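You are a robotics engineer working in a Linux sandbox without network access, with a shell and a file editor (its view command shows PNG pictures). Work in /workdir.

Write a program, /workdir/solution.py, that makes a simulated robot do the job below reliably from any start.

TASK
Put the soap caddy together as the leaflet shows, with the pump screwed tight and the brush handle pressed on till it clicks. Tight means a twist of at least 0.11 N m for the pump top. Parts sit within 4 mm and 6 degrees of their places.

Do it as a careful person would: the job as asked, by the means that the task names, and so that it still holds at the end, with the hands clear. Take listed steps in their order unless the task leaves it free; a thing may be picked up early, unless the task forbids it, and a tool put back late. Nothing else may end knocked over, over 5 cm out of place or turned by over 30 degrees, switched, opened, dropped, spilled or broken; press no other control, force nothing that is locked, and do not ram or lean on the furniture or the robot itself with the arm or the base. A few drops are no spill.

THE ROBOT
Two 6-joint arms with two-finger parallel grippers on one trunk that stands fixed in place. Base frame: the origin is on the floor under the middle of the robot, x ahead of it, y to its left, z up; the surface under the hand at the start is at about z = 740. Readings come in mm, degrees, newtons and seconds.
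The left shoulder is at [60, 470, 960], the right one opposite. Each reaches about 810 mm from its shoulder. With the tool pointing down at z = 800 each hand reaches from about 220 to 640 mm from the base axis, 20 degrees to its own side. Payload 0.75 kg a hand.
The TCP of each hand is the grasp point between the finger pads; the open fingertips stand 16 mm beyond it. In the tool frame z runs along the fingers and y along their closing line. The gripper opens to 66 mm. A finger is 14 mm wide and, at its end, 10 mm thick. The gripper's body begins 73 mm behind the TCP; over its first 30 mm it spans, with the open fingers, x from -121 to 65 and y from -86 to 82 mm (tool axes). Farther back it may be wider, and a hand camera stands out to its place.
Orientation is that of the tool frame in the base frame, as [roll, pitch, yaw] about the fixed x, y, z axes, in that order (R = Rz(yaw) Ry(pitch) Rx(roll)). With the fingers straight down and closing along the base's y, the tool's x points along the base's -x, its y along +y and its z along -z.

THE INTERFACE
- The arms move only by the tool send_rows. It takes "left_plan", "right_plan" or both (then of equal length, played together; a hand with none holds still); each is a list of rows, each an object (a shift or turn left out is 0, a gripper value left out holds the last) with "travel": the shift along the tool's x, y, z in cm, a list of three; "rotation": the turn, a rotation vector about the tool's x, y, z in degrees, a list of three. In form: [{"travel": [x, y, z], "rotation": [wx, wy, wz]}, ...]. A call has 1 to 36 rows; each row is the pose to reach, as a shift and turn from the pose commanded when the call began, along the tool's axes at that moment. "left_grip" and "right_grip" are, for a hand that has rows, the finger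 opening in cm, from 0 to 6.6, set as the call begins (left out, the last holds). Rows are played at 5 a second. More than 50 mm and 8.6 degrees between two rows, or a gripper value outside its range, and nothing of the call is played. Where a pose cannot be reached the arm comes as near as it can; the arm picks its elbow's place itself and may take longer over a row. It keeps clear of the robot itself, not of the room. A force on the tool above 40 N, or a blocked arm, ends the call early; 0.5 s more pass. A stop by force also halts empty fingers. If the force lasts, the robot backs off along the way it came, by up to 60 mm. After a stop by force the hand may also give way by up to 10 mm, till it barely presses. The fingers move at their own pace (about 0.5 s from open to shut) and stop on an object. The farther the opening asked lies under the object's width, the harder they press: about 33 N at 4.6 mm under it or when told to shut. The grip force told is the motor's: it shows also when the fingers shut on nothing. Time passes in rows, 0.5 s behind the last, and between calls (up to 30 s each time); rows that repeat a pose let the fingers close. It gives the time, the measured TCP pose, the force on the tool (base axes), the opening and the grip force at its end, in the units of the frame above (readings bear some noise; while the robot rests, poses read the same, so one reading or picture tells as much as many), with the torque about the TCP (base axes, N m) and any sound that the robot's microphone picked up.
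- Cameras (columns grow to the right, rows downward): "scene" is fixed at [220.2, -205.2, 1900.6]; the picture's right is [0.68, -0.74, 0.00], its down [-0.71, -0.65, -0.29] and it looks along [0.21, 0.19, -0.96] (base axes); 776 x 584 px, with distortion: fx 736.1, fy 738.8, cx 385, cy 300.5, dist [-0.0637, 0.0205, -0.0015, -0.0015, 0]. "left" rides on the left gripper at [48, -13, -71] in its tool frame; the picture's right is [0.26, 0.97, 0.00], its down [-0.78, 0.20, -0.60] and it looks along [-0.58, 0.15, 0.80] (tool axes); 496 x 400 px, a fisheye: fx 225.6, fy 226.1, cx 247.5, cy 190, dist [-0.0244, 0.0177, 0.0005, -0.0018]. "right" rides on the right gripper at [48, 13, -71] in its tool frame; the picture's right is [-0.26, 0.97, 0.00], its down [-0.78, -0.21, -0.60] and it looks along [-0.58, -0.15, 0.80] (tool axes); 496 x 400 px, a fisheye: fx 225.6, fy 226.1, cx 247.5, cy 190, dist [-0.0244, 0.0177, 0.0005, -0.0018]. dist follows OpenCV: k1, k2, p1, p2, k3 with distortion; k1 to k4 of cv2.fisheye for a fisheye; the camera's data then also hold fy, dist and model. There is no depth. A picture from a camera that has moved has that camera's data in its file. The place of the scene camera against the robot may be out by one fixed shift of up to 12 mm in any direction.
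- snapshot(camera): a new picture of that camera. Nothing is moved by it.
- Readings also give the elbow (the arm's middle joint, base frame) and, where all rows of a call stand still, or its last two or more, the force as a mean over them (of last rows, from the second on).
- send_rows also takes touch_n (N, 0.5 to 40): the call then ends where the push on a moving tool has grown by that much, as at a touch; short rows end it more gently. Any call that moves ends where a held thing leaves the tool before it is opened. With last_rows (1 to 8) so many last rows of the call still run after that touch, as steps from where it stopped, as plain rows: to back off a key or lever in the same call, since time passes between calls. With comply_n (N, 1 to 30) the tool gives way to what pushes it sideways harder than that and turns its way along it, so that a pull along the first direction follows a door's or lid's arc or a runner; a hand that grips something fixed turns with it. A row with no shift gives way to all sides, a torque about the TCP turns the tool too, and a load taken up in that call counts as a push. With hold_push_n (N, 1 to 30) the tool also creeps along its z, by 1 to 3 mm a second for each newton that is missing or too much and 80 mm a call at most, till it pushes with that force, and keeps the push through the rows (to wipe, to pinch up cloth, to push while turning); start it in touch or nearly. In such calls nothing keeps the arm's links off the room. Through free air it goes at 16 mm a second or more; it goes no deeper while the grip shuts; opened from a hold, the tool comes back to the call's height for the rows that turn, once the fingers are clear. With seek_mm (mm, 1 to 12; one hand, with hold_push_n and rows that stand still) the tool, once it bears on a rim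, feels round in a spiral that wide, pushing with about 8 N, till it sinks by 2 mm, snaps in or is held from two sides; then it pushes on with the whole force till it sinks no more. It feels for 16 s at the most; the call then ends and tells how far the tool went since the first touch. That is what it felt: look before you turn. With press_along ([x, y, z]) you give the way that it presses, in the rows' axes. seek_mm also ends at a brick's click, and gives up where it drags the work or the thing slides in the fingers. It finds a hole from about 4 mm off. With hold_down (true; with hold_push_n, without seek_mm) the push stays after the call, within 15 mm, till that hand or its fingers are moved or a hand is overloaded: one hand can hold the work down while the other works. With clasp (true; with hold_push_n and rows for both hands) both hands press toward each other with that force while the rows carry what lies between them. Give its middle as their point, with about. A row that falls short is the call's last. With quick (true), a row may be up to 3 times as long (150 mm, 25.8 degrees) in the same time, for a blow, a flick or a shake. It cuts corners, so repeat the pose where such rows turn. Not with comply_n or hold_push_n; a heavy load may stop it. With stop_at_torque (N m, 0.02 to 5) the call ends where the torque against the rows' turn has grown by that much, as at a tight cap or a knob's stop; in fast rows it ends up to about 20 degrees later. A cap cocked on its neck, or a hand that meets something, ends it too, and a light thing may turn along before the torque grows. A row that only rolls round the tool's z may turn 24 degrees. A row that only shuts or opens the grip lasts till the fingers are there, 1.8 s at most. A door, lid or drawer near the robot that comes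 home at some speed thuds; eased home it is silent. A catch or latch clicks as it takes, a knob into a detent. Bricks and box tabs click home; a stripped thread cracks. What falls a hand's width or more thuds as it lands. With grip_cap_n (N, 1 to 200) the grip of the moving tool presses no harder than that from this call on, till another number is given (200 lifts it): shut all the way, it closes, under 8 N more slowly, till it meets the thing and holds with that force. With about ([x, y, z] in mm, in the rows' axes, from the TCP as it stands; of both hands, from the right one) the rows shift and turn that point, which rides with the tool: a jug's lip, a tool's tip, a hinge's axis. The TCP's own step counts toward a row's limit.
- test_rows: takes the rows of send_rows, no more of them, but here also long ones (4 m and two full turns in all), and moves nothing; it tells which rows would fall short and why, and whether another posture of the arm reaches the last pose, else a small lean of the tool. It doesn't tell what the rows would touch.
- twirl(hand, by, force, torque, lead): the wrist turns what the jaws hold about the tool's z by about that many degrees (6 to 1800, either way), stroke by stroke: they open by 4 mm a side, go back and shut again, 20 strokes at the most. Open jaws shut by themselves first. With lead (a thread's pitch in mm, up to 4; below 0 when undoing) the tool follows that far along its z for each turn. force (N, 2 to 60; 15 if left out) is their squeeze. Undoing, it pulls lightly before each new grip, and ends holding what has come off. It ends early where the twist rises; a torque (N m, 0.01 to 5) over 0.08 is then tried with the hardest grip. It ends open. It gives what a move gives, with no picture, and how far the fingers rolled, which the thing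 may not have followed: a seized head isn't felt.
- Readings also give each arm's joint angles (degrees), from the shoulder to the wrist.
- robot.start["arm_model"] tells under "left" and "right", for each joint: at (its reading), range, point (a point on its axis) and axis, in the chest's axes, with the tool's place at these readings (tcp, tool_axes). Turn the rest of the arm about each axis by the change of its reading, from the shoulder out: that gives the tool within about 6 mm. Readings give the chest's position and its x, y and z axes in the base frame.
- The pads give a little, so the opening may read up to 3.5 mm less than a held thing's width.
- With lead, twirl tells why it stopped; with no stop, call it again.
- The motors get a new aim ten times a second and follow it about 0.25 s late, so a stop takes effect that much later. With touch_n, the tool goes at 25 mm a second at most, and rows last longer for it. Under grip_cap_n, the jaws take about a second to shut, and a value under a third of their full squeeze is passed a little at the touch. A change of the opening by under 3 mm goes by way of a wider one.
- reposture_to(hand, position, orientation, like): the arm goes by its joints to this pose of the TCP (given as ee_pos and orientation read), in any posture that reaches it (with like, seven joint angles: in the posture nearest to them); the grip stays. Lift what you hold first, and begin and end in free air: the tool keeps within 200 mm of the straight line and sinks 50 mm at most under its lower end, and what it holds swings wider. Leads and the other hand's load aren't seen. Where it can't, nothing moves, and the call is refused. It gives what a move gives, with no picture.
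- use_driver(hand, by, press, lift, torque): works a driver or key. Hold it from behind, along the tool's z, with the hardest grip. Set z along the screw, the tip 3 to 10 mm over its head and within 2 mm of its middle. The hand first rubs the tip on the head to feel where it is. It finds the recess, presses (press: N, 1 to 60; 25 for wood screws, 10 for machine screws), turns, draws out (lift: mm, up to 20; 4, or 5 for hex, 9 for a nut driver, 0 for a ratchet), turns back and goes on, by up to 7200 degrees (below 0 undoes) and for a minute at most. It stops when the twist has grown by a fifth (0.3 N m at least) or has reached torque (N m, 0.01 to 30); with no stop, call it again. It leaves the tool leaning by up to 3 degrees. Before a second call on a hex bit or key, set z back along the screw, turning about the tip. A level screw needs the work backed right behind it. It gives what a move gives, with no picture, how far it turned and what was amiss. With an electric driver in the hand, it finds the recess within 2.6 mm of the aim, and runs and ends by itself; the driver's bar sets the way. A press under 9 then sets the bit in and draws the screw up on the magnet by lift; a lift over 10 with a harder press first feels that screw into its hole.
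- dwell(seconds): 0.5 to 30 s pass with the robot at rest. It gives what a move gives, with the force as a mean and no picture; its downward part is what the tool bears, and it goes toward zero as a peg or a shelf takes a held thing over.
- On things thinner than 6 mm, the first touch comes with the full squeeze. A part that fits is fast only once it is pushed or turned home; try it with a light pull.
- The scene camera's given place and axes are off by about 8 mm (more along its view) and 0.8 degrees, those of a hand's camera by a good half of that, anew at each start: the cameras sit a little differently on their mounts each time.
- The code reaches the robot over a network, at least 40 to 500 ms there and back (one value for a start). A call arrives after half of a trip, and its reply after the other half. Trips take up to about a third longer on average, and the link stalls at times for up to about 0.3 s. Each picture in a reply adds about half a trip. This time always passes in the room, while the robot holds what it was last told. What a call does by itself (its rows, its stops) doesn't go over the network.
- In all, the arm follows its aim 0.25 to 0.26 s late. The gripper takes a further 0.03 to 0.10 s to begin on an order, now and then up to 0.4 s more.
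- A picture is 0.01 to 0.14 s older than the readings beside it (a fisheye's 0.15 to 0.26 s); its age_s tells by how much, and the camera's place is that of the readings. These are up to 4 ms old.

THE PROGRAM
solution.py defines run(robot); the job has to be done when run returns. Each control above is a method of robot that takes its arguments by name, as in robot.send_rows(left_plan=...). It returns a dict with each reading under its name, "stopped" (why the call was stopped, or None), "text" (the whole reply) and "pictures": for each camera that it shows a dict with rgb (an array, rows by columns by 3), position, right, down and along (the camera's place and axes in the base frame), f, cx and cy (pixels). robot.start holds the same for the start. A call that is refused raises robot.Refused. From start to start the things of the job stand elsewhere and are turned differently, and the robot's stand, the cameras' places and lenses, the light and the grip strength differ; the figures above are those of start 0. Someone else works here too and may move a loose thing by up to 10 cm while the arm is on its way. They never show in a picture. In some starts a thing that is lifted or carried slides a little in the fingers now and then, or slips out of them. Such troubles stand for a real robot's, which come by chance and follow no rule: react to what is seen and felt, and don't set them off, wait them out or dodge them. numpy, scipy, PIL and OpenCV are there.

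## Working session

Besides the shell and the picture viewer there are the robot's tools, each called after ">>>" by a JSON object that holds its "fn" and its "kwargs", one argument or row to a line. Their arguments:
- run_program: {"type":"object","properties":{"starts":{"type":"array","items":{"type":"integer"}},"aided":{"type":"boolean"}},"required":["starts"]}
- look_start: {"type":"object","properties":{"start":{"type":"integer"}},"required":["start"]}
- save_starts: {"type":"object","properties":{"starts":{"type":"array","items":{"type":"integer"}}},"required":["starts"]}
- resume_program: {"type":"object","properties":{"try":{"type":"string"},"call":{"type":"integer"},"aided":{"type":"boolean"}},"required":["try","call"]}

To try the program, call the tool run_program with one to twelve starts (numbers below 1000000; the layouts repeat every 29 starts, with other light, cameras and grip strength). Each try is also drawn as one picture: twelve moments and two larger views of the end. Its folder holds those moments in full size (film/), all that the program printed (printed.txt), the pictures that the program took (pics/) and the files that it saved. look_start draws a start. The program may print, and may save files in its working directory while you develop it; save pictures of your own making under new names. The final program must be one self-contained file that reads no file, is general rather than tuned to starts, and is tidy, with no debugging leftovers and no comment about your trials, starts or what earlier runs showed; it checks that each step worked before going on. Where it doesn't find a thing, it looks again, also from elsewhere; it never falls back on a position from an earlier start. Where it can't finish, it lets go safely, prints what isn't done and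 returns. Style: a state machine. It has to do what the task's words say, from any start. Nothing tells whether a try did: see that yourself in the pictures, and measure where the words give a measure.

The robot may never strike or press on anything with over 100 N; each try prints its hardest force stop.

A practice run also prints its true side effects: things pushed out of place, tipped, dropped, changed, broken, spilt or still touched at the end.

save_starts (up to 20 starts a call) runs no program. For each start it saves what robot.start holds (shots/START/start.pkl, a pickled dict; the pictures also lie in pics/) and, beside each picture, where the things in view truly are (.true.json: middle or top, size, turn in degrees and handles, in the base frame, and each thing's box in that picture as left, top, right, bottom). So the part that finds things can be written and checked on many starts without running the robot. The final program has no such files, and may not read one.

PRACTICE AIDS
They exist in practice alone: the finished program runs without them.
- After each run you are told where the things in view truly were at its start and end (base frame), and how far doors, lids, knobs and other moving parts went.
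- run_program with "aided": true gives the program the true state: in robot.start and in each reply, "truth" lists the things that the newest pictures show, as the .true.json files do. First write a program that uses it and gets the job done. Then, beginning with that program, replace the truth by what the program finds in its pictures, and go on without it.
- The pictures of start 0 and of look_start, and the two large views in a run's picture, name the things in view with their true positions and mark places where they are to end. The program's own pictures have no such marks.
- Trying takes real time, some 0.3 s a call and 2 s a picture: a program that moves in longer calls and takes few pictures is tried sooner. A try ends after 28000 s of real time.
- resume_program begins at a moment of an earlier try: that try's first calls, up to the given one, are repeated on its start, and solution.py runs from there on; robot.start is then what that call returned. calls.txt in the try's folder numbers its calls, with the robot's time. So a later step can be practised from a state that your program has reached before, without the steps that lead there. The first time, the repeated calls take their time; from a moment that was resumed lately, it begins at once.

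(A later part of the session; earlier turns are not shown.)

View /workdir/v/a.png

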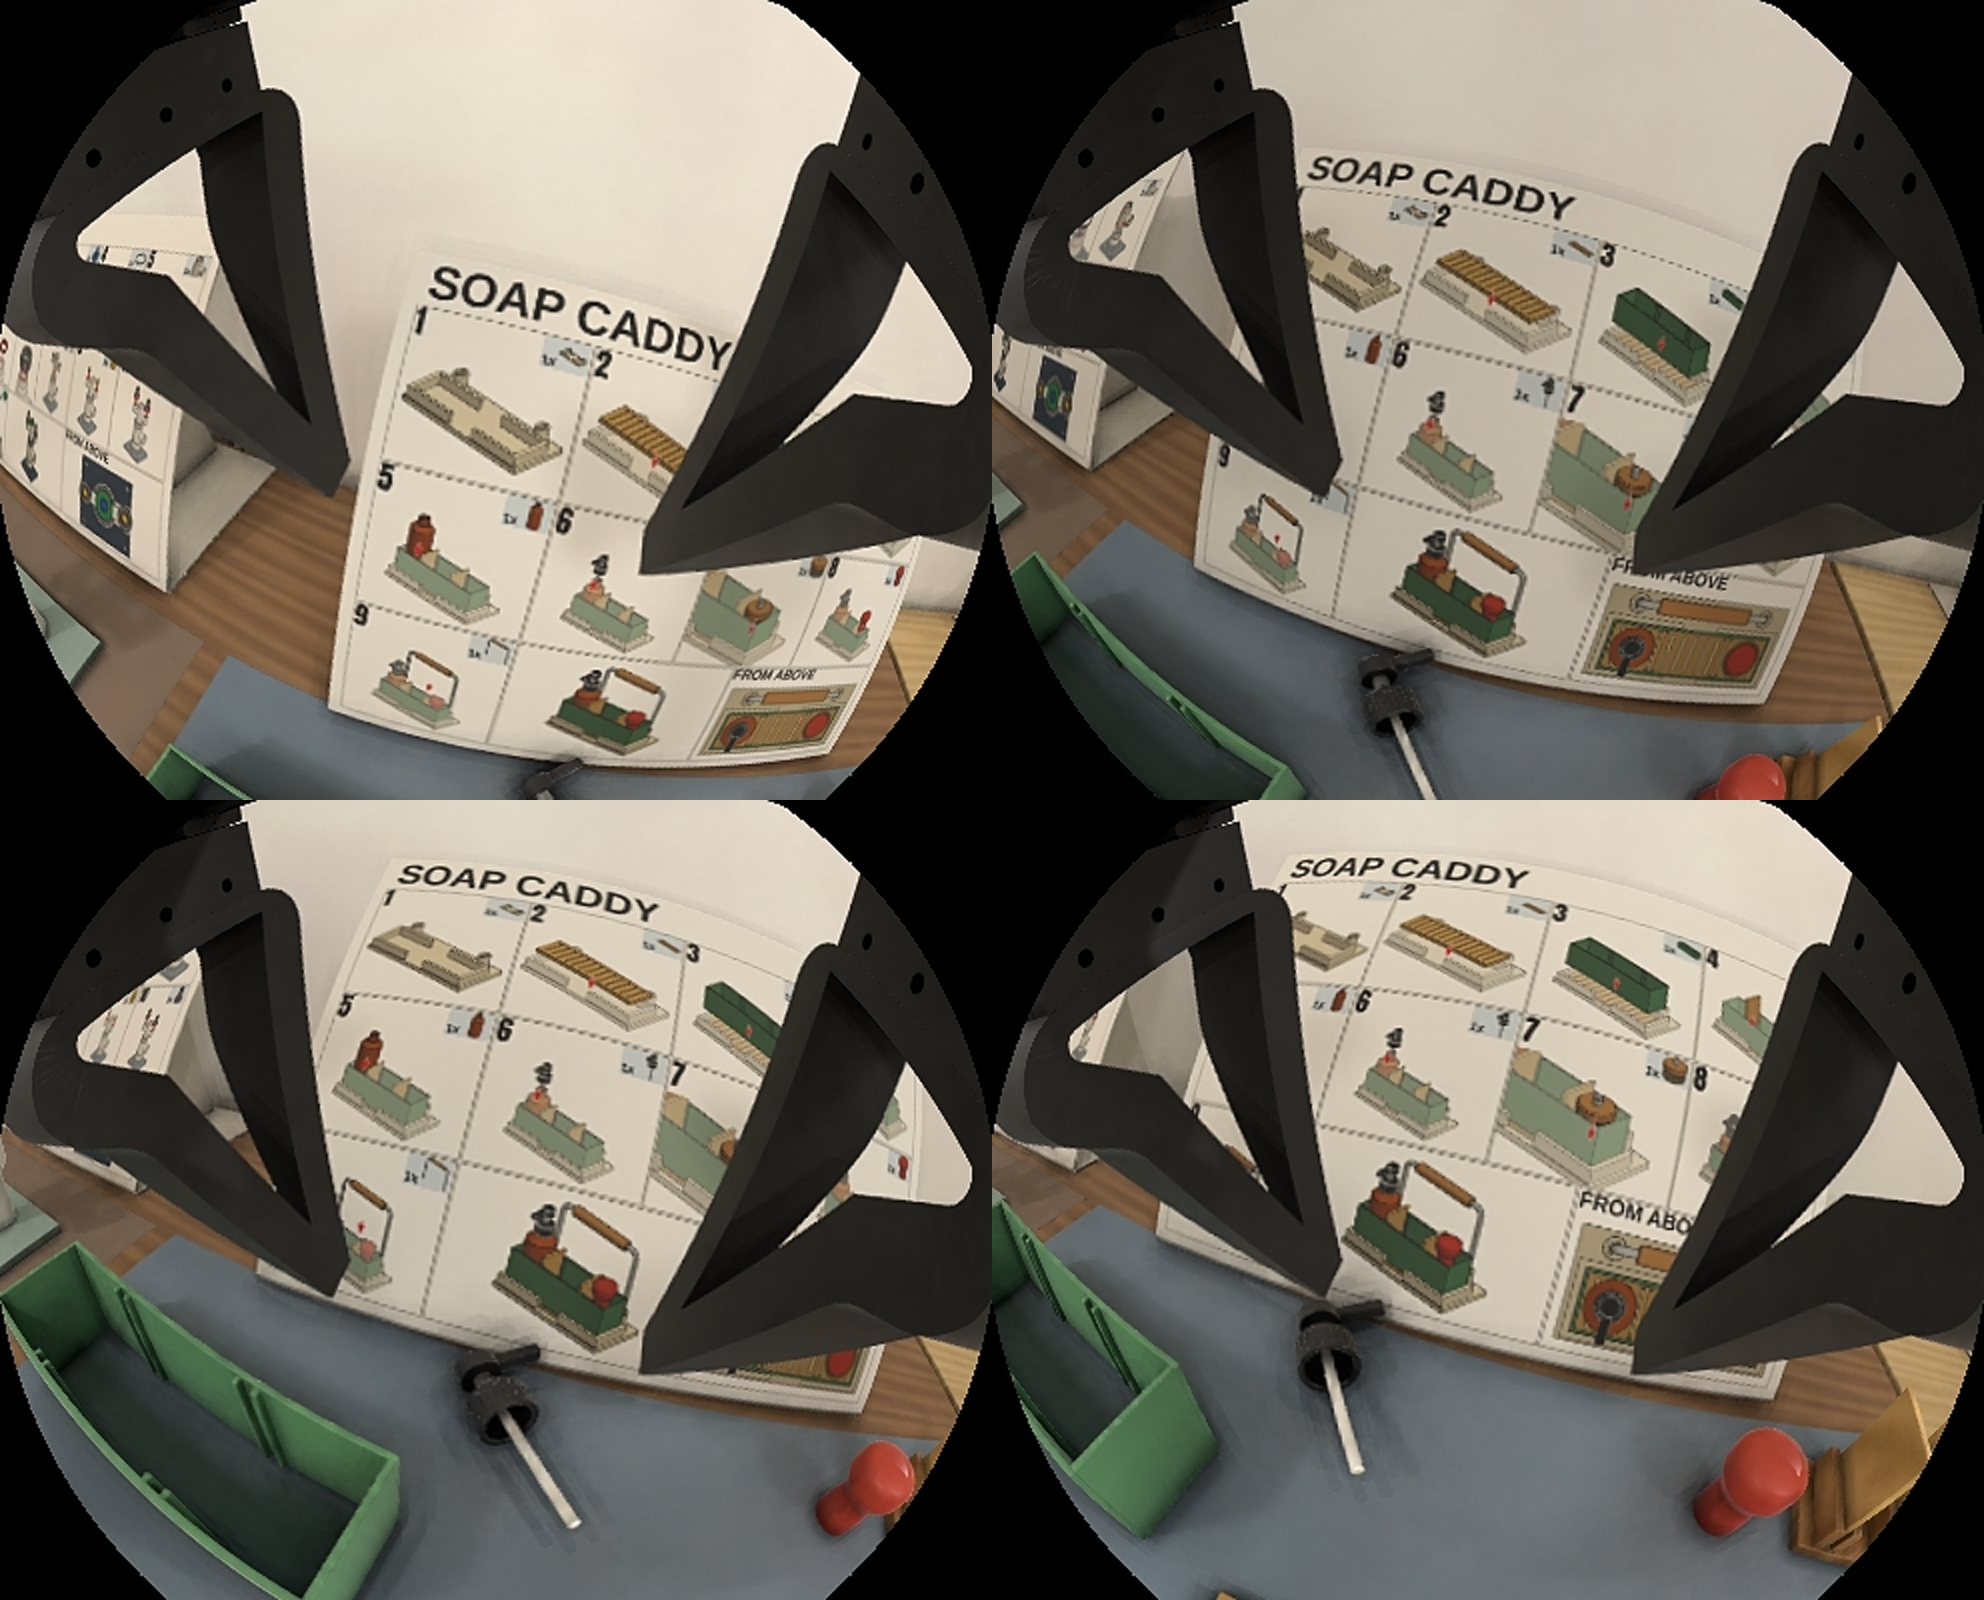

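```bash
cd /workdir && cat > kin.py <<'E'
import numpy as np
from scipy.spatial.transform import Rotation as Rot
def Rx(a): c,s=np.cos(np.radians(a)),np.sin(np.radians(a)); return np.array([[1,0,0],[0,c,-s],[0,s,c]])
def Ry(a): c,s=np.cos(np.radians(a)),np.sin(np.radians(a)); return np.array([[c,0,s],[0,1,0],[-s,0,c]])
def Rz(a): c,s=np.cos(np.radians(a)),np.sin(np.radians(a)); return np.array([[c,-s,0],[s,c,0],[0,0,1]])
DOWN=np.diag([-1.,1,-1])
SH={'left':np.array([60.,470,960]),'right':np.array([60.,-470,960])}
SG={'left':np.array([-1,1,1,-1,1,-1.]),'right':np.ones(6)}
LU=np.hypot(59.55,300); AU=np.degrees(np.arctan2(59.55,300)); LF=300.; LT=199.7
LO=np.array([-175,-104,2,-175,-105,-175.]); HI=np.array([175,70,178,175,126,175.])
def T(p,R):
    M=np.eye(4); M[:3,:3]=R; M[:3,3]=p; return M
def fk(h,q):
    A=Rz(q[0]); F=A@Ry(q[1]+q[2]); R=F@Rz(q[3])@Ry(q[4])@Rz(q[5])
    return T(SH[h]+LU*(A@Ry(q[1]+AU))[:,2]+LF*F[:,2]+LT*R[:,2],R)
def ik(h,M):
    R=M[:3,:3]; w=M[:3,3]-LT*R[:,2]-SH[h]; d=np.linalg.norm(w)
    if d>LU+LF-1e-6: return None
    q0=np.degrees(np.arctan2(w[1],w[0])); el=np.degrees(np.arctan2(np.hypot(w[0],w[1]),w[2]))
    b=np.degrees(np.arccos((d*d-LU*LU-LF*LF)/(2*LU*LF))); a=np.degrees(np.arccos((LU*LU+d*d-LF*LF)/(2*LU*d)))
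    q1=el-a-AU; q2=b+AU
    W=(Rz(q0)@Ry(q1+q2)).T@R
    return np.array([q0,q1,q2,np.degrees(np.arctan2(W[1,2],W[0,2])),np.degrees(np.arccos(np.clip(W[2,2],-1,1))),np.degrees(np.arctan2(W[2,1],-W[2,0]))])
def pose(r,h): return T(r[h+'_ee_pos'],Rot.from_euler('xyz',r[h+'_orientation'],degrees=True).as_matrix())
def joints(r,h): return np.array(r[h+'_joint angles'])[[0,1,3,4,5,6]]*SG[h]
def rv(R): return Rot.from_matrix(R).as_rotvec(degrees=True)
def ev(w): return Rot.from_rotvec(w,degrees=True).as_matrix()
E
cat > t.py <<'E'
from kin import *
import pickle
np.set_printoptions(precision=2,suppress=True,linewidth=200)
for s in range(8):
    d=pickle.load(open(f'shots/{s}/start.pkl','rb'))
    for h in ('left','right'):
        q=np.array(d['arm_model'][h]['at'])[[0,1,3,4,5,6]]*SG[h]
        M=pose(d,h); F=fk(h,q)
        c=d['pictures'][h]; C=np.linalg.inv(M)@T(c['position'],np.array([c['right'],c['down'],c['along']]).T)
        print(h,F[:3,3]-M[:3,3],rv(F[:3,:3]@M[:3,:3].T),ik(h,M)-q,C[:3,3],rv(C[:3,:3]),c['f'],c['cx'],c['cy'],c['dist'])
E
python3 t.py
```

```text
left [-0.2  -0.04  0.12] [ 0.03  0.01 -0.1 ] [ 0.03 -0.    0.03 -0.01 -0.05 -0.07] [ 47.91 -12.83 -70.16] [-31.14 -23.99  72.59] 225.6 247.5 190.0 [-0.02  0.02  0.   -0.  ]
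right [-0.17  0.01  0.07] [-0.05  0.03  0.01] [-0.01  0.04 -0.03  0.05  0.01  0.  ] [ 48.74  12.75 -70.6 ] [-25.56 -33.39 100.91] 225.6 247.5 190.0 [-0.02  0.02  0.   -0.  ]
left [ 0.08 -0.    0.02] [ 0.01  0.07 -0.01] [-0.03 -0.04  0.06  0.05 -0.06 -0.04] [ 47.86 -12.21 -69.74] [-31.32 -23.95  72.35] 225.6 247.5 190.0 [-0.02  0.02  0.   -0.  ]
right [-0.09 -0.02  0.11] [-0.02  0.01 -0.  ] [-0.01  0.01  0.01  0.01 -0.04 -0.01] [ 48.1   11.79 -70.37] [-25.87 -33.4  100.79] 225.6 247.5 190.0 [-0.02  0.02  0.   -0.  ]
left [-0.1   0.18  0.28] [ 0.04  0.03 -0.07] [-0.   -0.    0.06  0.   -0.11 -0.07] [ 48.44 -12.61 -70.02] [-31.11 -23.9   72.41] 225.6 247.5 190.0 [-0.02  0.02  0.   -0.  ]
right [-0.21  0.06 -0.13] [0.05 0.03 0.07] [ 0.02 -0.   -0.02 -0.01 -0.03  0.09] [ 47.56  13.05 -70.54] [-25.65 -33.27 100.71] 225.6 247.5 190.0 [-0.02  0.02  0.   -0.  ]
left [-0.05 -0.19  0.13] [ 0.    0.05 -0.07] [ 0.01 -0.04  0.09  0.03 -0.09 -0.07] [ 48.55 -12.76 -69.57] [-31.25 -23.94  72.37] 225.6 247.5 190.0 [-0.02  0.02  0.   -0.  ]
right [-0.18 -0.    0.06] [-0.04  0.02  0.01] [-0.02 -0.    0.01  0.02 -0.05 -0.02] [ 47.29  13.37 -70.5 ] [-25.76 -33.39 100.76] 225.6 247.5 190.0 [-0.02  0.02  0.   -0.  ]
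left [-0.23  0.02 -0.07] [-0.01  0.03 -0.1 ] [ 0.01  0.03 -0.06  0.03  0.02 -0.09] [ 48.59 -12.77 -70.  ] [-31.18 -23.93  72.56] 225.6 247.5 190.0 [-0.02  0.02  0.   -0.  ]
right [0.09 0.12 0.05] [-0.04  0.06  0.06] [-0.01 -0.07  0.1   0.01 -0.1   0.04] [ 47.54  13.39 -70.72] [-25.65 -33.29 100.84] 225.6 247.5 190.0 [-0.02  0.02  0.   -0.  ]
left [ 0.07 -0.23  0.02] [ 0.04  0.05 -0.07] [ 0.   -0.09  0.15  0.01 -0.12 -0.06] [ 47.86 -13.31 -69.95] [-31.27 -23.93  72.46] 225.6 247.5 190.0 [-0.02  0.02  0.   -0.  ]
right [-0.08 -0.19  0.13] [-0.04  0.09  0.01] [ 0.03 -0.03  0.06 -0.03 -0.12  0.04] [ 48.32  13.09 -70.79] [-25.67 -33.33 100.8 ] 225.6 247.5 190.0 [-0.02  0.02  0.   -0.  ]
left [-0.31 -0.14  0.05] [-0.01  0.09 -0.06] [ 0.01 -0.02  0.04  0.07 -0.07 -0.05] [ 47.91 -12.45 -69.94] [-31.15 -24.    72.43] 225.6 247.5 190.0 [-0.02  0.02  0.   -0.  ]
right [0.11 0.11 0.25] [0.02 0.05 0.07] [ 0.02 -0.05  0.12 -0.04 -0.09  0.1 ] [ 48.    12.22 -70.73] [-25.75 -33.39 100.76] 225.6 247.5 190.0 [-0.02  0.02  0.   -0.  ]
left [ 0.03 -0.29 -0.04] [-0.04  0.06 -0.04] [-0.01 -0.05  0.07  0.07 -0.02 -0.05] [ 48.39 -13.13 -70.05] [-31.17 -23.98  72.39] 225.6 247.5 190.0 [-0.02  0.02  0.   -0.  ]
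right [-0.07 -0.27  0.15] [ 0.02 -0.   -0.01] [ 0.02  0.06 -0.05 -0.01  0.01  0.01] [ 47.8   13.05 -70.71] [-25.79 -33.4  100.84] 225.6 247.5 190.0 [-0.02  0.02  0.   -0.  ]
```

```bash
cd /workdir && cat > explib.py <<'E'
import pickle, time
np.set_printoptions(precision=1,suppress=True,linewidth=200)
CAM={'left':T([48.2,-12.8,-70.0],ev([-31.2,-23.95,72.45])),'right':T([47.9,12.9,-70.6],ev([-25.7,-33.37,100.8]))}
class B:
    def __init__(s,robot):
        s.robot=robot; s.r=robot.start; s.log=[]; s.mlog=[]
        s.cmd={h:pose(s.r,h) for h in SH}
    def rows(s,h,Ms,grip=None,**kw):
        I=np.linalg.inv(s.cmd[h]); rows=[]
        for M in Ms:
            D=I@M; rows.append({'travel':list(map(float,D[:3,3]/10)),'rotation':list(map(float,rv(D[:3,:3])))})
        a={h+'_plan':rows}
        if grip is not None: a[h+'_grip']=grip/10
        t=time.time(); t0=s.r['time_s']
        s.r=s.robot.send_rows(**a,**kw); s.cmd[h]=Ms[-1]
        s.mlog.append(dict(h=h,rows=Ms,kw=kw,r={k:v for k,v in s.r.items() if k not in('pictures','truth')}))
        M=pose(s.r,h)
        print('move',h,len(Ms),Ms[-1][:3,3],'err',M[:3,3]-Ms[-1][:3,3],'dq',np.round(joints(s.r,h)-ik(h,Ms[-1]),2).tolist(),'F',s.r[h+'_wrist_force'],s.r['stopped'],'t',s.r['time_s'],round(time.time()-t,1))
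        return s.r
    def jmove(s,h,M,grip=None,step=35,astep=7,hold=0,**kw):
        q0=ik(h,s.cmd[h]); q1=ik(h,M)
        for n in range(1,200):
            Ms=[fk(h,q0+(q1-q0)*i/n) for i in range(n+1)]
            if all(np.linalg.norm(a[:3,3]-b[:3,3])<step and np.linalg.norm(rv(a[:3,:3].T@b[:3,:3]))<astep for a,b in zip(Ms,Ms[1:])): break
        Ms=Ms[1:]+[Ms[-1]]*hold
        for i in range(0,len(Ms),36): s.rows(h,Ms[i:i+36],grip,**kw)
    def snap(s,c,tag=''):
        t=time.time()
        r=s.robot.snapshot(camera=c)
        print('snap',len(s.log),c,tag,round(time.time()-t,1))
        s.log.append(dict(cam=c,pic=r['pictures'][c],truth=r.get('truth'),state={k:v for k,v in s.r.items() if k not in('pictures','truth')},tag=tag))
        return r
    def save(s,name='log.pkl'):
        pickle.dump(dict(log=s.log,mlog=s.mlog,start=s.robot.start),open(name,'wb'))
def ok(h,M,m=3):
    q=ik(h,M)
    return q is not None and np.all(q>LO+m) and np.all(q<HI-m) and q[2]>30 and abs(q[3])<120 and q[4]>15
def viewpose(h,P,az,el,d,zmin=860):
    # camera at distance d from P, seen from azimuth az / elevation el
    P=np.array(P,float); c=P+d*np.array([np.cos(np.radians(el))*np.cos(np.radians(az)),np.cos(np.radians(el))*np.sin(np.radians(az)),np.sin(np.radians(el))])
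    best=None
    for yaw in range(-180,180,10):
      for pit in range(-60,31,10):
        for rol in (-30,-15,0,15,30):
            R=Rz(yaw)@Ry(pit)@Rx(rol)@DOWN; M=T(c-R@CAM[h][:3,3],R)
            v=R.T@(P-c)/d
            a=np.degrees(np.arccos(v@np.array([-0.26,0,0.965])))
            if a>22 or not ok(h,M): continue
            pts=np.array([[0,45,16],[0,-45,16],[-121,0,-73],[65,0,-73],[0,86,-73],[0,-86,-73]])@R.T+M[:3,3]
            if pts[:,2].min()<zmin or pts[:,0].max()>700: continue
            cost=a+abs(rol)*.2+abs(pit)*.1+abs(yaw)*.05
            if best is None or cost<best[0]: best=(cost,M)
    return best and best[1]
E
cat > exp2.py <<'E'
def run(robot):
    b=B(robot)
    def look(h,name,P,views,zmin=800):
        for az,el,d in views:
            M=viewpose(h,P,az,el,d,zmin)
            if M is None: print('no view',name,az,el,d); continue
            for X in (b.cmd[h],M):
                U=X.copy(); U[2,3]=max(U[2,3],900)
                if ok(h,U,0): b.jmove(h,U)
            b.jmove(h,M,hold=2); b.snap(h,f'{name} {az} {el} {d}')
    h='left'
    for g in (66,50,35,20,5,0,66):
        b.jmove(h,b.cmd[h],grip=g,hold=3); b.snap(h,f'grip {g}')
    look(h,'dish',[365,6,755],[(90,80,200),(180,60,180),(100,50,180)])
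    look(h,'dishL',[378,80,755],[(90,85,130),(180,60,140),(100,50,150),(20,60,140)],785)
    look(h,'grid',[488,7,748],[(120,70,190),(120,50,190)])
    look(h,'grid',[486,70,748],[(120,70,120)],770)
    look(h,'frame',[549,246,780],[(180,88,180),(180,60,170),(90,60,190)],815)
    look(h,'frame',[552,280,795],[(180,88,115),(180,70,125)],810)
    look(h,'rail',[406,262,747],[(180,88,200),(180,60,190)])
    look(h,'rail',[470,325,747],[(180,85,120)],770)
    look(h,'rail',[345,350,747],[(180,60,130)],770)
    look(h,'pump',[620,100,755],[(140,60,150),(160,45,150),(120,50,160)],785)
    b.jmove(h,T([450,300,950],DOWN)); b.jmove(h,T([250,600,1000],DOWN))
    h='right'
    for g in (66,50,35,20,5,0,66):
        b.jmove(h,b.cmd[h],grip=g,hold=3); b.snap(h,f'grip {g}')
    b.snap('scene')
    look(h,'bottle',[339,-223,830],[(180,88,150),(180,60,160),(270,50,170),(270,30,170)],860)
    look(h,'head',[456,-175,770],[(0,88,130),(270,60,150),(300,40,150)],785)
    look(h,'stand',[598,-205,790],[(200,75,170),(180,55,170),(250,50,180)],830)
    look(h,'handle',[609,-85,770],[(200,50,170),(190,40,170)],790)
    look(h,'dish',[365,6,755],[(270,80,200),(270,60,200)],860)
    b.save()
E
cat kin.py explib.py exp2.py > solution.py
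```

```text
(no output)
```

>>> {"fn": "run_program", "kwargs": {
  "starts": [0],
  "aided": true
}}

```text
start 0: the program ran to its end; ended at 245 s after 168 calls; force stops 0; side effects: none; picture: runs/005_start0/film.png
truly, at the start (base frame, mm): drip dish middle [365.0, 6.0, 758.0], turned -100.0 degrees; bamboo grid middle [488.0, 7.0, 744.0], turned -88.0 degrees; caddy frame middle [549.0, 246.0, 770.0], turned -95.0 degrees; bamboo partition middle [611.0, -156.0, 785.0], turned -106.0 degrees; bamboo partition middle [599.0, -200.0, 785.0], turned -106.0 degrees; soap bottle middle [339.0, -223.0, 795.0], turned 162.0 degrees; brush head middle [456.0, -175.0, 761.0], turned -98.0 degrees; cloth rail middle [406.0, 262.0, 747.0], turned -100.0 degrees; pump top middle [624.0, 100.0, 759.0], turned -119.0 degrees; brush handle middle [609.0, -85.0, 767.0], turned 125.0 degrees; teal mailer right outer wall middle [363.0, -725.0, 741.0], turned to -0.0 degrees (shut 90.0, open 0.0); teal mailer right front ear middle [274.0, -716.0, 741.0], turned to -0.0 degrees (shut 90.0, open 0.0); teal mailer right wall top middle [363.0, -760.0, 741.0], turned to 0.0 degrees (shut 90.0, open 0.0); teal mailer right inner wall middle [363.0, -794.0, 741.0], turned to 0.0 degrees (shut 90.0, open 0.0); teal mailer middle [363.0, -600.0, 741.0], turned -90.0 degrees; teal mailer right back ear middle [452.0, -716.0, 741.0], turned to 0.0 degrees (shut 90.0, open 0.0)
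truly, at the end (base frame, mm): drip dish middle [365.0, 6.0, 758.0], turned -100.0 degrees; bamboo grid middle [488.0, 7.0, 744.0], turned -88.0 degrees; caddy frame middle [552.0, 287.0, 770.0], turned -94.0 degrees; bamboo partition middle [611.0, -156.0, 785.0], turned -106.0 degrees; bamboo partition middle [599.0, -200.0, 785.0], turned -106.0 degrees; soap bottle middle [339.0, -223.0, 795.0], turned 162.0 degrees; brush head middle [456.0, -175.0, 761.0], turned -98.0 degrees; cloth rail middle [406.0, 262.0, 747.0], turned -100.0 degrees; pump top middle [624.0, 100.0, 759.0], turned -119.0 degrees; brush handle middle [609.0, -85.0, 767.0], turned 125.0 degrees; compression nut middle [360.0, 535.0, 751.0], turned -90.0 degrees; check valve middle [350.0, 465.0, 754.0], turned -90.0 degrees; parts stand middle [598.0, -204.0, 781.0], turned -106.0 degrees; check valve middle [350.0, 417.0, 754.0], turned -90.0 degrees; trap bottom middle [360.0, 785.0, 768.0], turned -78.0 degrees; hose nozzle middle [455.0, 510.0, 762.0], turned -90.0 degrees
truly, parts that move: teal mailer right outer wall turns from 90 (shut) to 0 (open) degrees: -0 at the start, -0 to -0 on the way, -0 at the end; teal mailer right front ear turns from 90 (shut) to 0 (open) degrees: -0 at the start, -0 to -0 on the way, -0 at the end; teal mailer right wall top turns from 90 (shut) to 0 (open) degrees: 0 at the start, 0 to 0 on the way, 0 at the end; teal mailer right inner wall turns from 90 (shut) to 0 (open) degrees: 0 at the start, 0 to 0 on the way, 0 at the end; teal mailer right back ear turns from 90 (shut) to 0 (open) degrees: 0 at the start, 0 to 0 on the way, 0 at the end; teal mailer left inner wall turns from 90 (shut) to 0 (open) degrees: 0 at the start, 0 to 0 on the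 way, 0 at the end; teal mailer left wall top turns from 90 (shut) to 0 (open) degrees: 0 at the start, 0 to 0 on the way, 0 at the end; teal mailer left outer wall turns from 90 (shut) to 0 (open) degrees: -0 at the start, -0 to -0 on the way, -0 at the end
09, 0.19, -0.21, -1.32, 0.18, 0.22] F [1.1, 0.9, 2.2] None t 214.0 0.6
snap 44 right stand 200 75 170 1.0
move right 1 [ 583.4 -242.9  900. ] err [ -3.9  -3.8 -21.1] dq [0.09, 1.57, 0.8, -1.08, -0.27, -0.08] F [-1.3, 0.7, -1.7] None t 215.5 0.7
move right 9 [ 569.6 -217.9  900. ] err [  0.6  -2.6 -18.2] dq [0.06, 2.32, -0.87, -0.99, 0.72, 0.88] F [6.6, 3.5, -0.7] None t 218.1 1.1
move right 3 [ 569.6 -217.9  879.3] err [ 2.6 -1.2 -3.7] dq [0.06, 0.96, -0.9, -0.94, 0.55, 0.1] F [1.1, 1.1, 1.7] None t 219.5 0.9
snap 45 right stand 180 55 170 0.9
move right 1 [ 569.6 -217.9  900. ] err [ -1.7  -4.5 -23.4] dq [0.06, 2.32, 0.23, -1.19, -0.08, 0.38] F [-0.3, 0.0, -2.6] None t 221.0 0.6
move right 11 [ 594.2 -253.1  900. ] err [-0.6 -3.5 -5.1] dq [0.16, 0.12, 0.39, -1.48, -0.15, 0.68] F [-6.7, -2.1, -0.7] None t 224.0 1.3
move right 3 [ 594.2 -253.1  877.9] err [ 1.4 -2.6 -1.6] dq [0.16, 0.38, -0.67, -1.54, 0.4, 0.79] F [-1.9, -0.7, 0.1] None t 225.3 0.7
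snap 46 right stand 250 50 180 1.0
move right 1 [ 594.2 -253.1  900. ] err [ -1.8  -2.8 -16.4] dq [0.16, 1.62, -0.21, -1.18, 0.45, 0.48] F [-2.1, -1.0, -1.9] None t 226.8 0.6
move right 8 [ 575.7 -110.8  900. ] err [-3.8 -4.1 -8.7] dq [0.06, -0.12, 1.57, -0.73, -0.05, -0.13] F [-6.8, -4.9, 0.2] None t 229.2 1.0
move right 4 [ 575.7 -110.8  850.3] err [-1.5 -2.7 -3.3] dq [0.16, 0.05, 0.49, -0.89, 0.22, 0.13] F [1.4, 0.9, 1.2] None t 230.7 0.9
snap 47 right handle 200 50 170 1.1
move right 2 [ 575.7 -110.8  900. ] err [ -4.   -5.8 -29.1] dq [0.06, 2.08, 1.07, -1.13, -0.05, 0.27] F [0.0, 0.7, -2.1] None t 232.4 0.6
move right 3 [ 558.6 -107.   900. ] err [ -0.4  -5.2 -22.7] dq [-0.21, 2.1, 0.18, -0.75, 0.13, 0.06] F [6.3, 5.1, -1.0] None t 233.8 0.6
move right 4 [ 558.6 -107.   842.1] err [ 1.1 -3.9 -2.6] dq [-0.11, 0.11, 0.19, -0.86, 0.3, 0.06] F [1.4, 0.6, 1.2] None t 235.3 0.7
snap 48 right handle 190 40 170 1.0
move right 2 [ 558.6 -107.   900. ] err [ -1.4  -7.  -27.8] dq [-0.21, 2.2, 0.88, -1.05, -0.37, 0.36] F [-1.1, 0.2, -3.1] None t 237.4 0.8
move right 16 [377.9  19.2 881.4] err [  2.5  -5.  -12.3] dq [-0.08, 1.19, 0.09, -1.3, 0.22, 0.02] F [-4.9, -8.2, -0.2] None t 241.3 1.6
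snap 49 right dish 270 80 200 1.0
move right 4 [377.9 -24.8 900. ] err [  2.4  -4.3 -21.3] dq [-0.05, 2.58, -0.92, -1.49, 0.83, 0.52] F [4.0, 3.9, 0.0] None t 243.4 0.8
move right 3 [377.9 -24.8 878.2] err [  1.3  -4.9 -10.8] dq [-0.05, 0.94, 0.15, -1.3, 0.08, 0.69] F [1.7, 2.2, 0.6] None t 244.8 0.9
snap 50 right dish 270 60 200 1.0
```

```bash
cd /workdir; ls runs; grep -E "snap|no view" runs/*/printed.txt | cut -d: -f2 | tr '\n' ';'
```

```text
002_start1
004_start0
005_start0
snap 0 left grip 66 1.2;snap 1 left grip 50 1.1;snap 2 left grip 35 1.2;snap 3 left grip 20 1.1;snap 4 left grip 5 1.1;snap 5 left grip 0 1.2;snap 6 left grip 66 1.1;snap 7 left dish 90 80 200 1.1;snap 8 left dish 180 60 180 1.1;snap 9 left dish 100 50 180 1.0;snap 10 left dishL 90 85 130 1.0;snap 11 left dishL 180 60 140 1.0;snap 12 left dishL 100 50 150 1.0;snap 13 left dishL 20 60 140 1.0;snap 14 left grid 120 70 190 1.2;snap 15 left grid 120 50 190 1.1;snap 16 left grid 120 70 120 1.1;snap 17 left frame 180 88 180 1.0;snap 18 left frame 180 60 170 1.1;snap 19 left frame 90 60 190 1.1;snap 20 left frame 180 88 115 0.9;snap 21 left frame 180 70 125 0.9;snap 22 left rail 180 88 200 1.1;snap 23 left rail 180 60 190 1.0;snap 24 left rail 180 85 120 0.9;snap 25 left rail 180 60 130 0.9;snap 26 left pump 140 60 150 0.9;snap 27 left pump 160 45 150 1.1;snap 28 left pump 120 50 160 1.0;snap 29 right grip 66 1.0;snap 30 right grip 50 1.0;snap 31 right grip 35 1.1;snap 32 right grip 20 0.9;snap 33 right grip 5 0.9;snap 34 right grip 0 1.0;snap 35 right grip 66 1.0;snap 36 scene  1.0;snap 37 right bottle 180 88 150 1.0;snap 38 right bottle 180 60 160 0.9;snap 39 right bottle 270 50 170 1.0;snap 40 right bottle 270 30 170 1.0;snap 41 right head 0 88 130 1.0;snap 42 right head 270 60 150 1.1;snap 43 right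 head 300 40 150 1.3;snap 44 right stand 200 75 170 1.0;snap 45 right stand 180 55 170 0.9;snap 46 right stand 250 50 180 1.0;snap 47 right handle 200 50 170 1.1;snap 48 right handle 190 40 170 1.0;snap 49 right dish 270 80 200 1.0;snap 50 right dish 270 60 200 1.0;
```

```bash
cd /workdir && cat > show.py <<'E'
import pickle,sys,cv2,numpy as np
L=pickle.load(open(sys.argv[1],'rb'))['log']; f=float(sys.argv[2]); nc=int(sys.argv[3])
ims=[]
for i in map(int,sys.argv[4:]):
    im=L[i]['pic']['rgb'][...,::-1]
    im=cv2.resize(im,(int(496*f),int(400*f)),interpolation=cv2.INTER_CUBIC)
    cv2.putText(im,f"{i} {L[i]['tag']}",(5,20),0,0.6,(0,255,255),2); ims.append(im)
while len(ims)%nc: ims.append(ims[0]*0)
cv2.imwrite('v/a.png',np.vstack([np.hstack(ims[i:i+nc]) for i in range(0,len(ims),nc)]))
E
python3 show.py runs/005_start0/log.pkl 2 2 7 8 10 13
```

```text
(no output)
```

View /workdir/v/a.png

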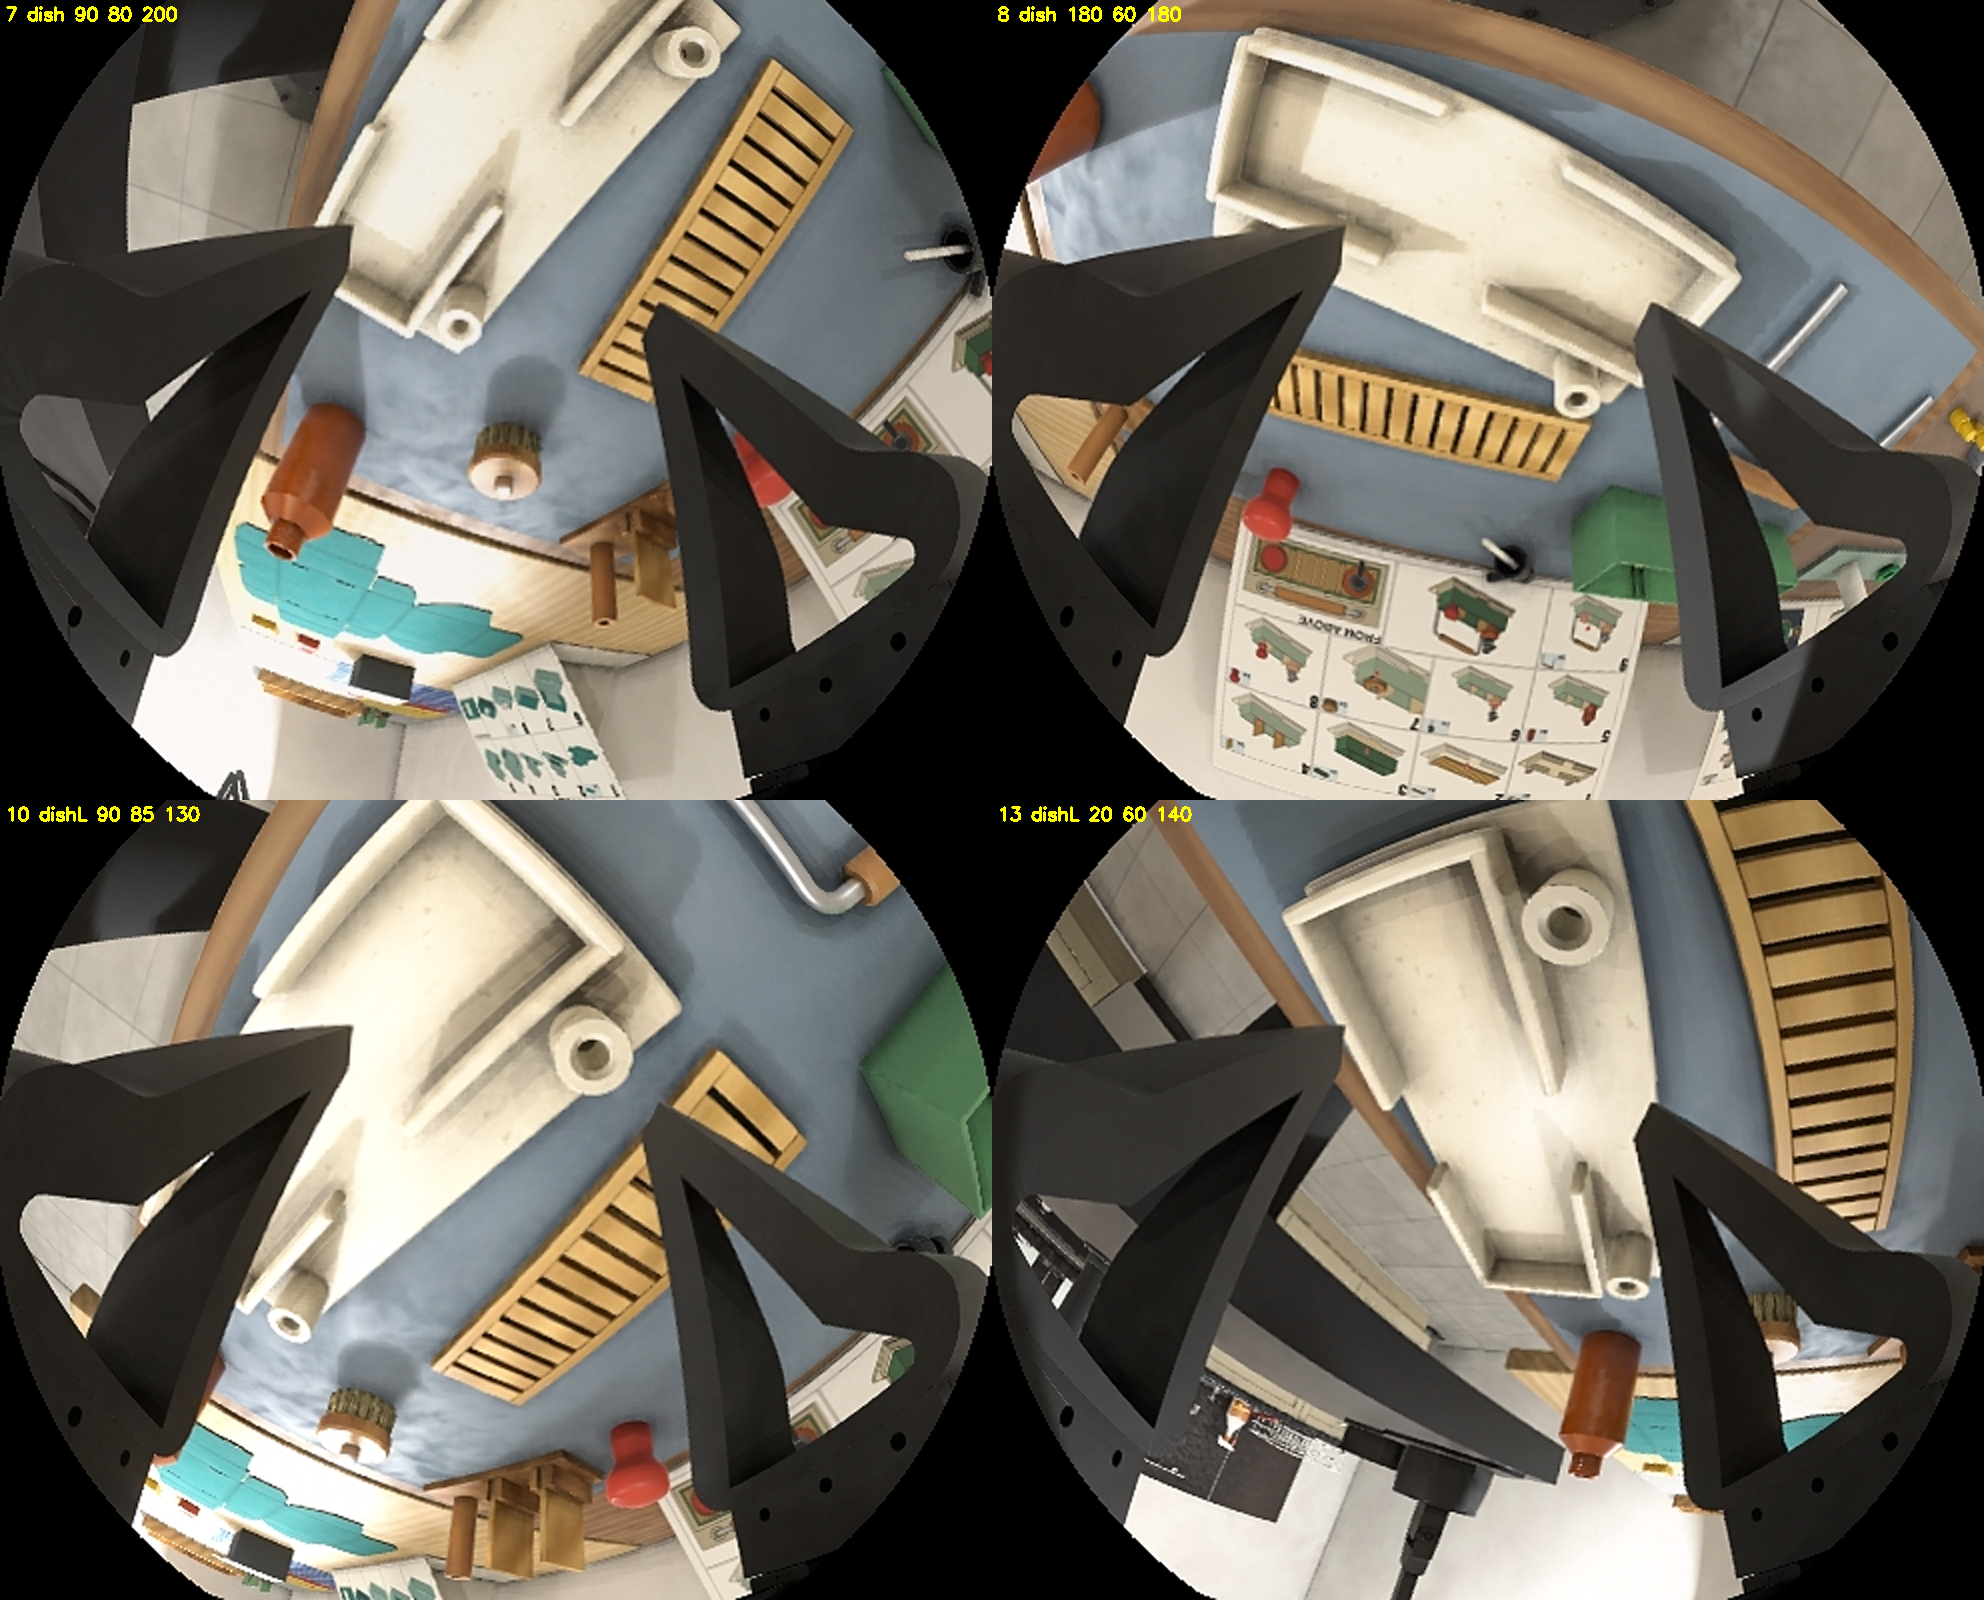

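```bash
cd /workdir && python3 show.py runs/005_start0/log.pkl 2 2 16 20 21 24; cp v/a.png v/b.png;  python3 show.py runs/005_start0/log.pkl 2 2 26 40 43 46
```

```text
(no output)
```

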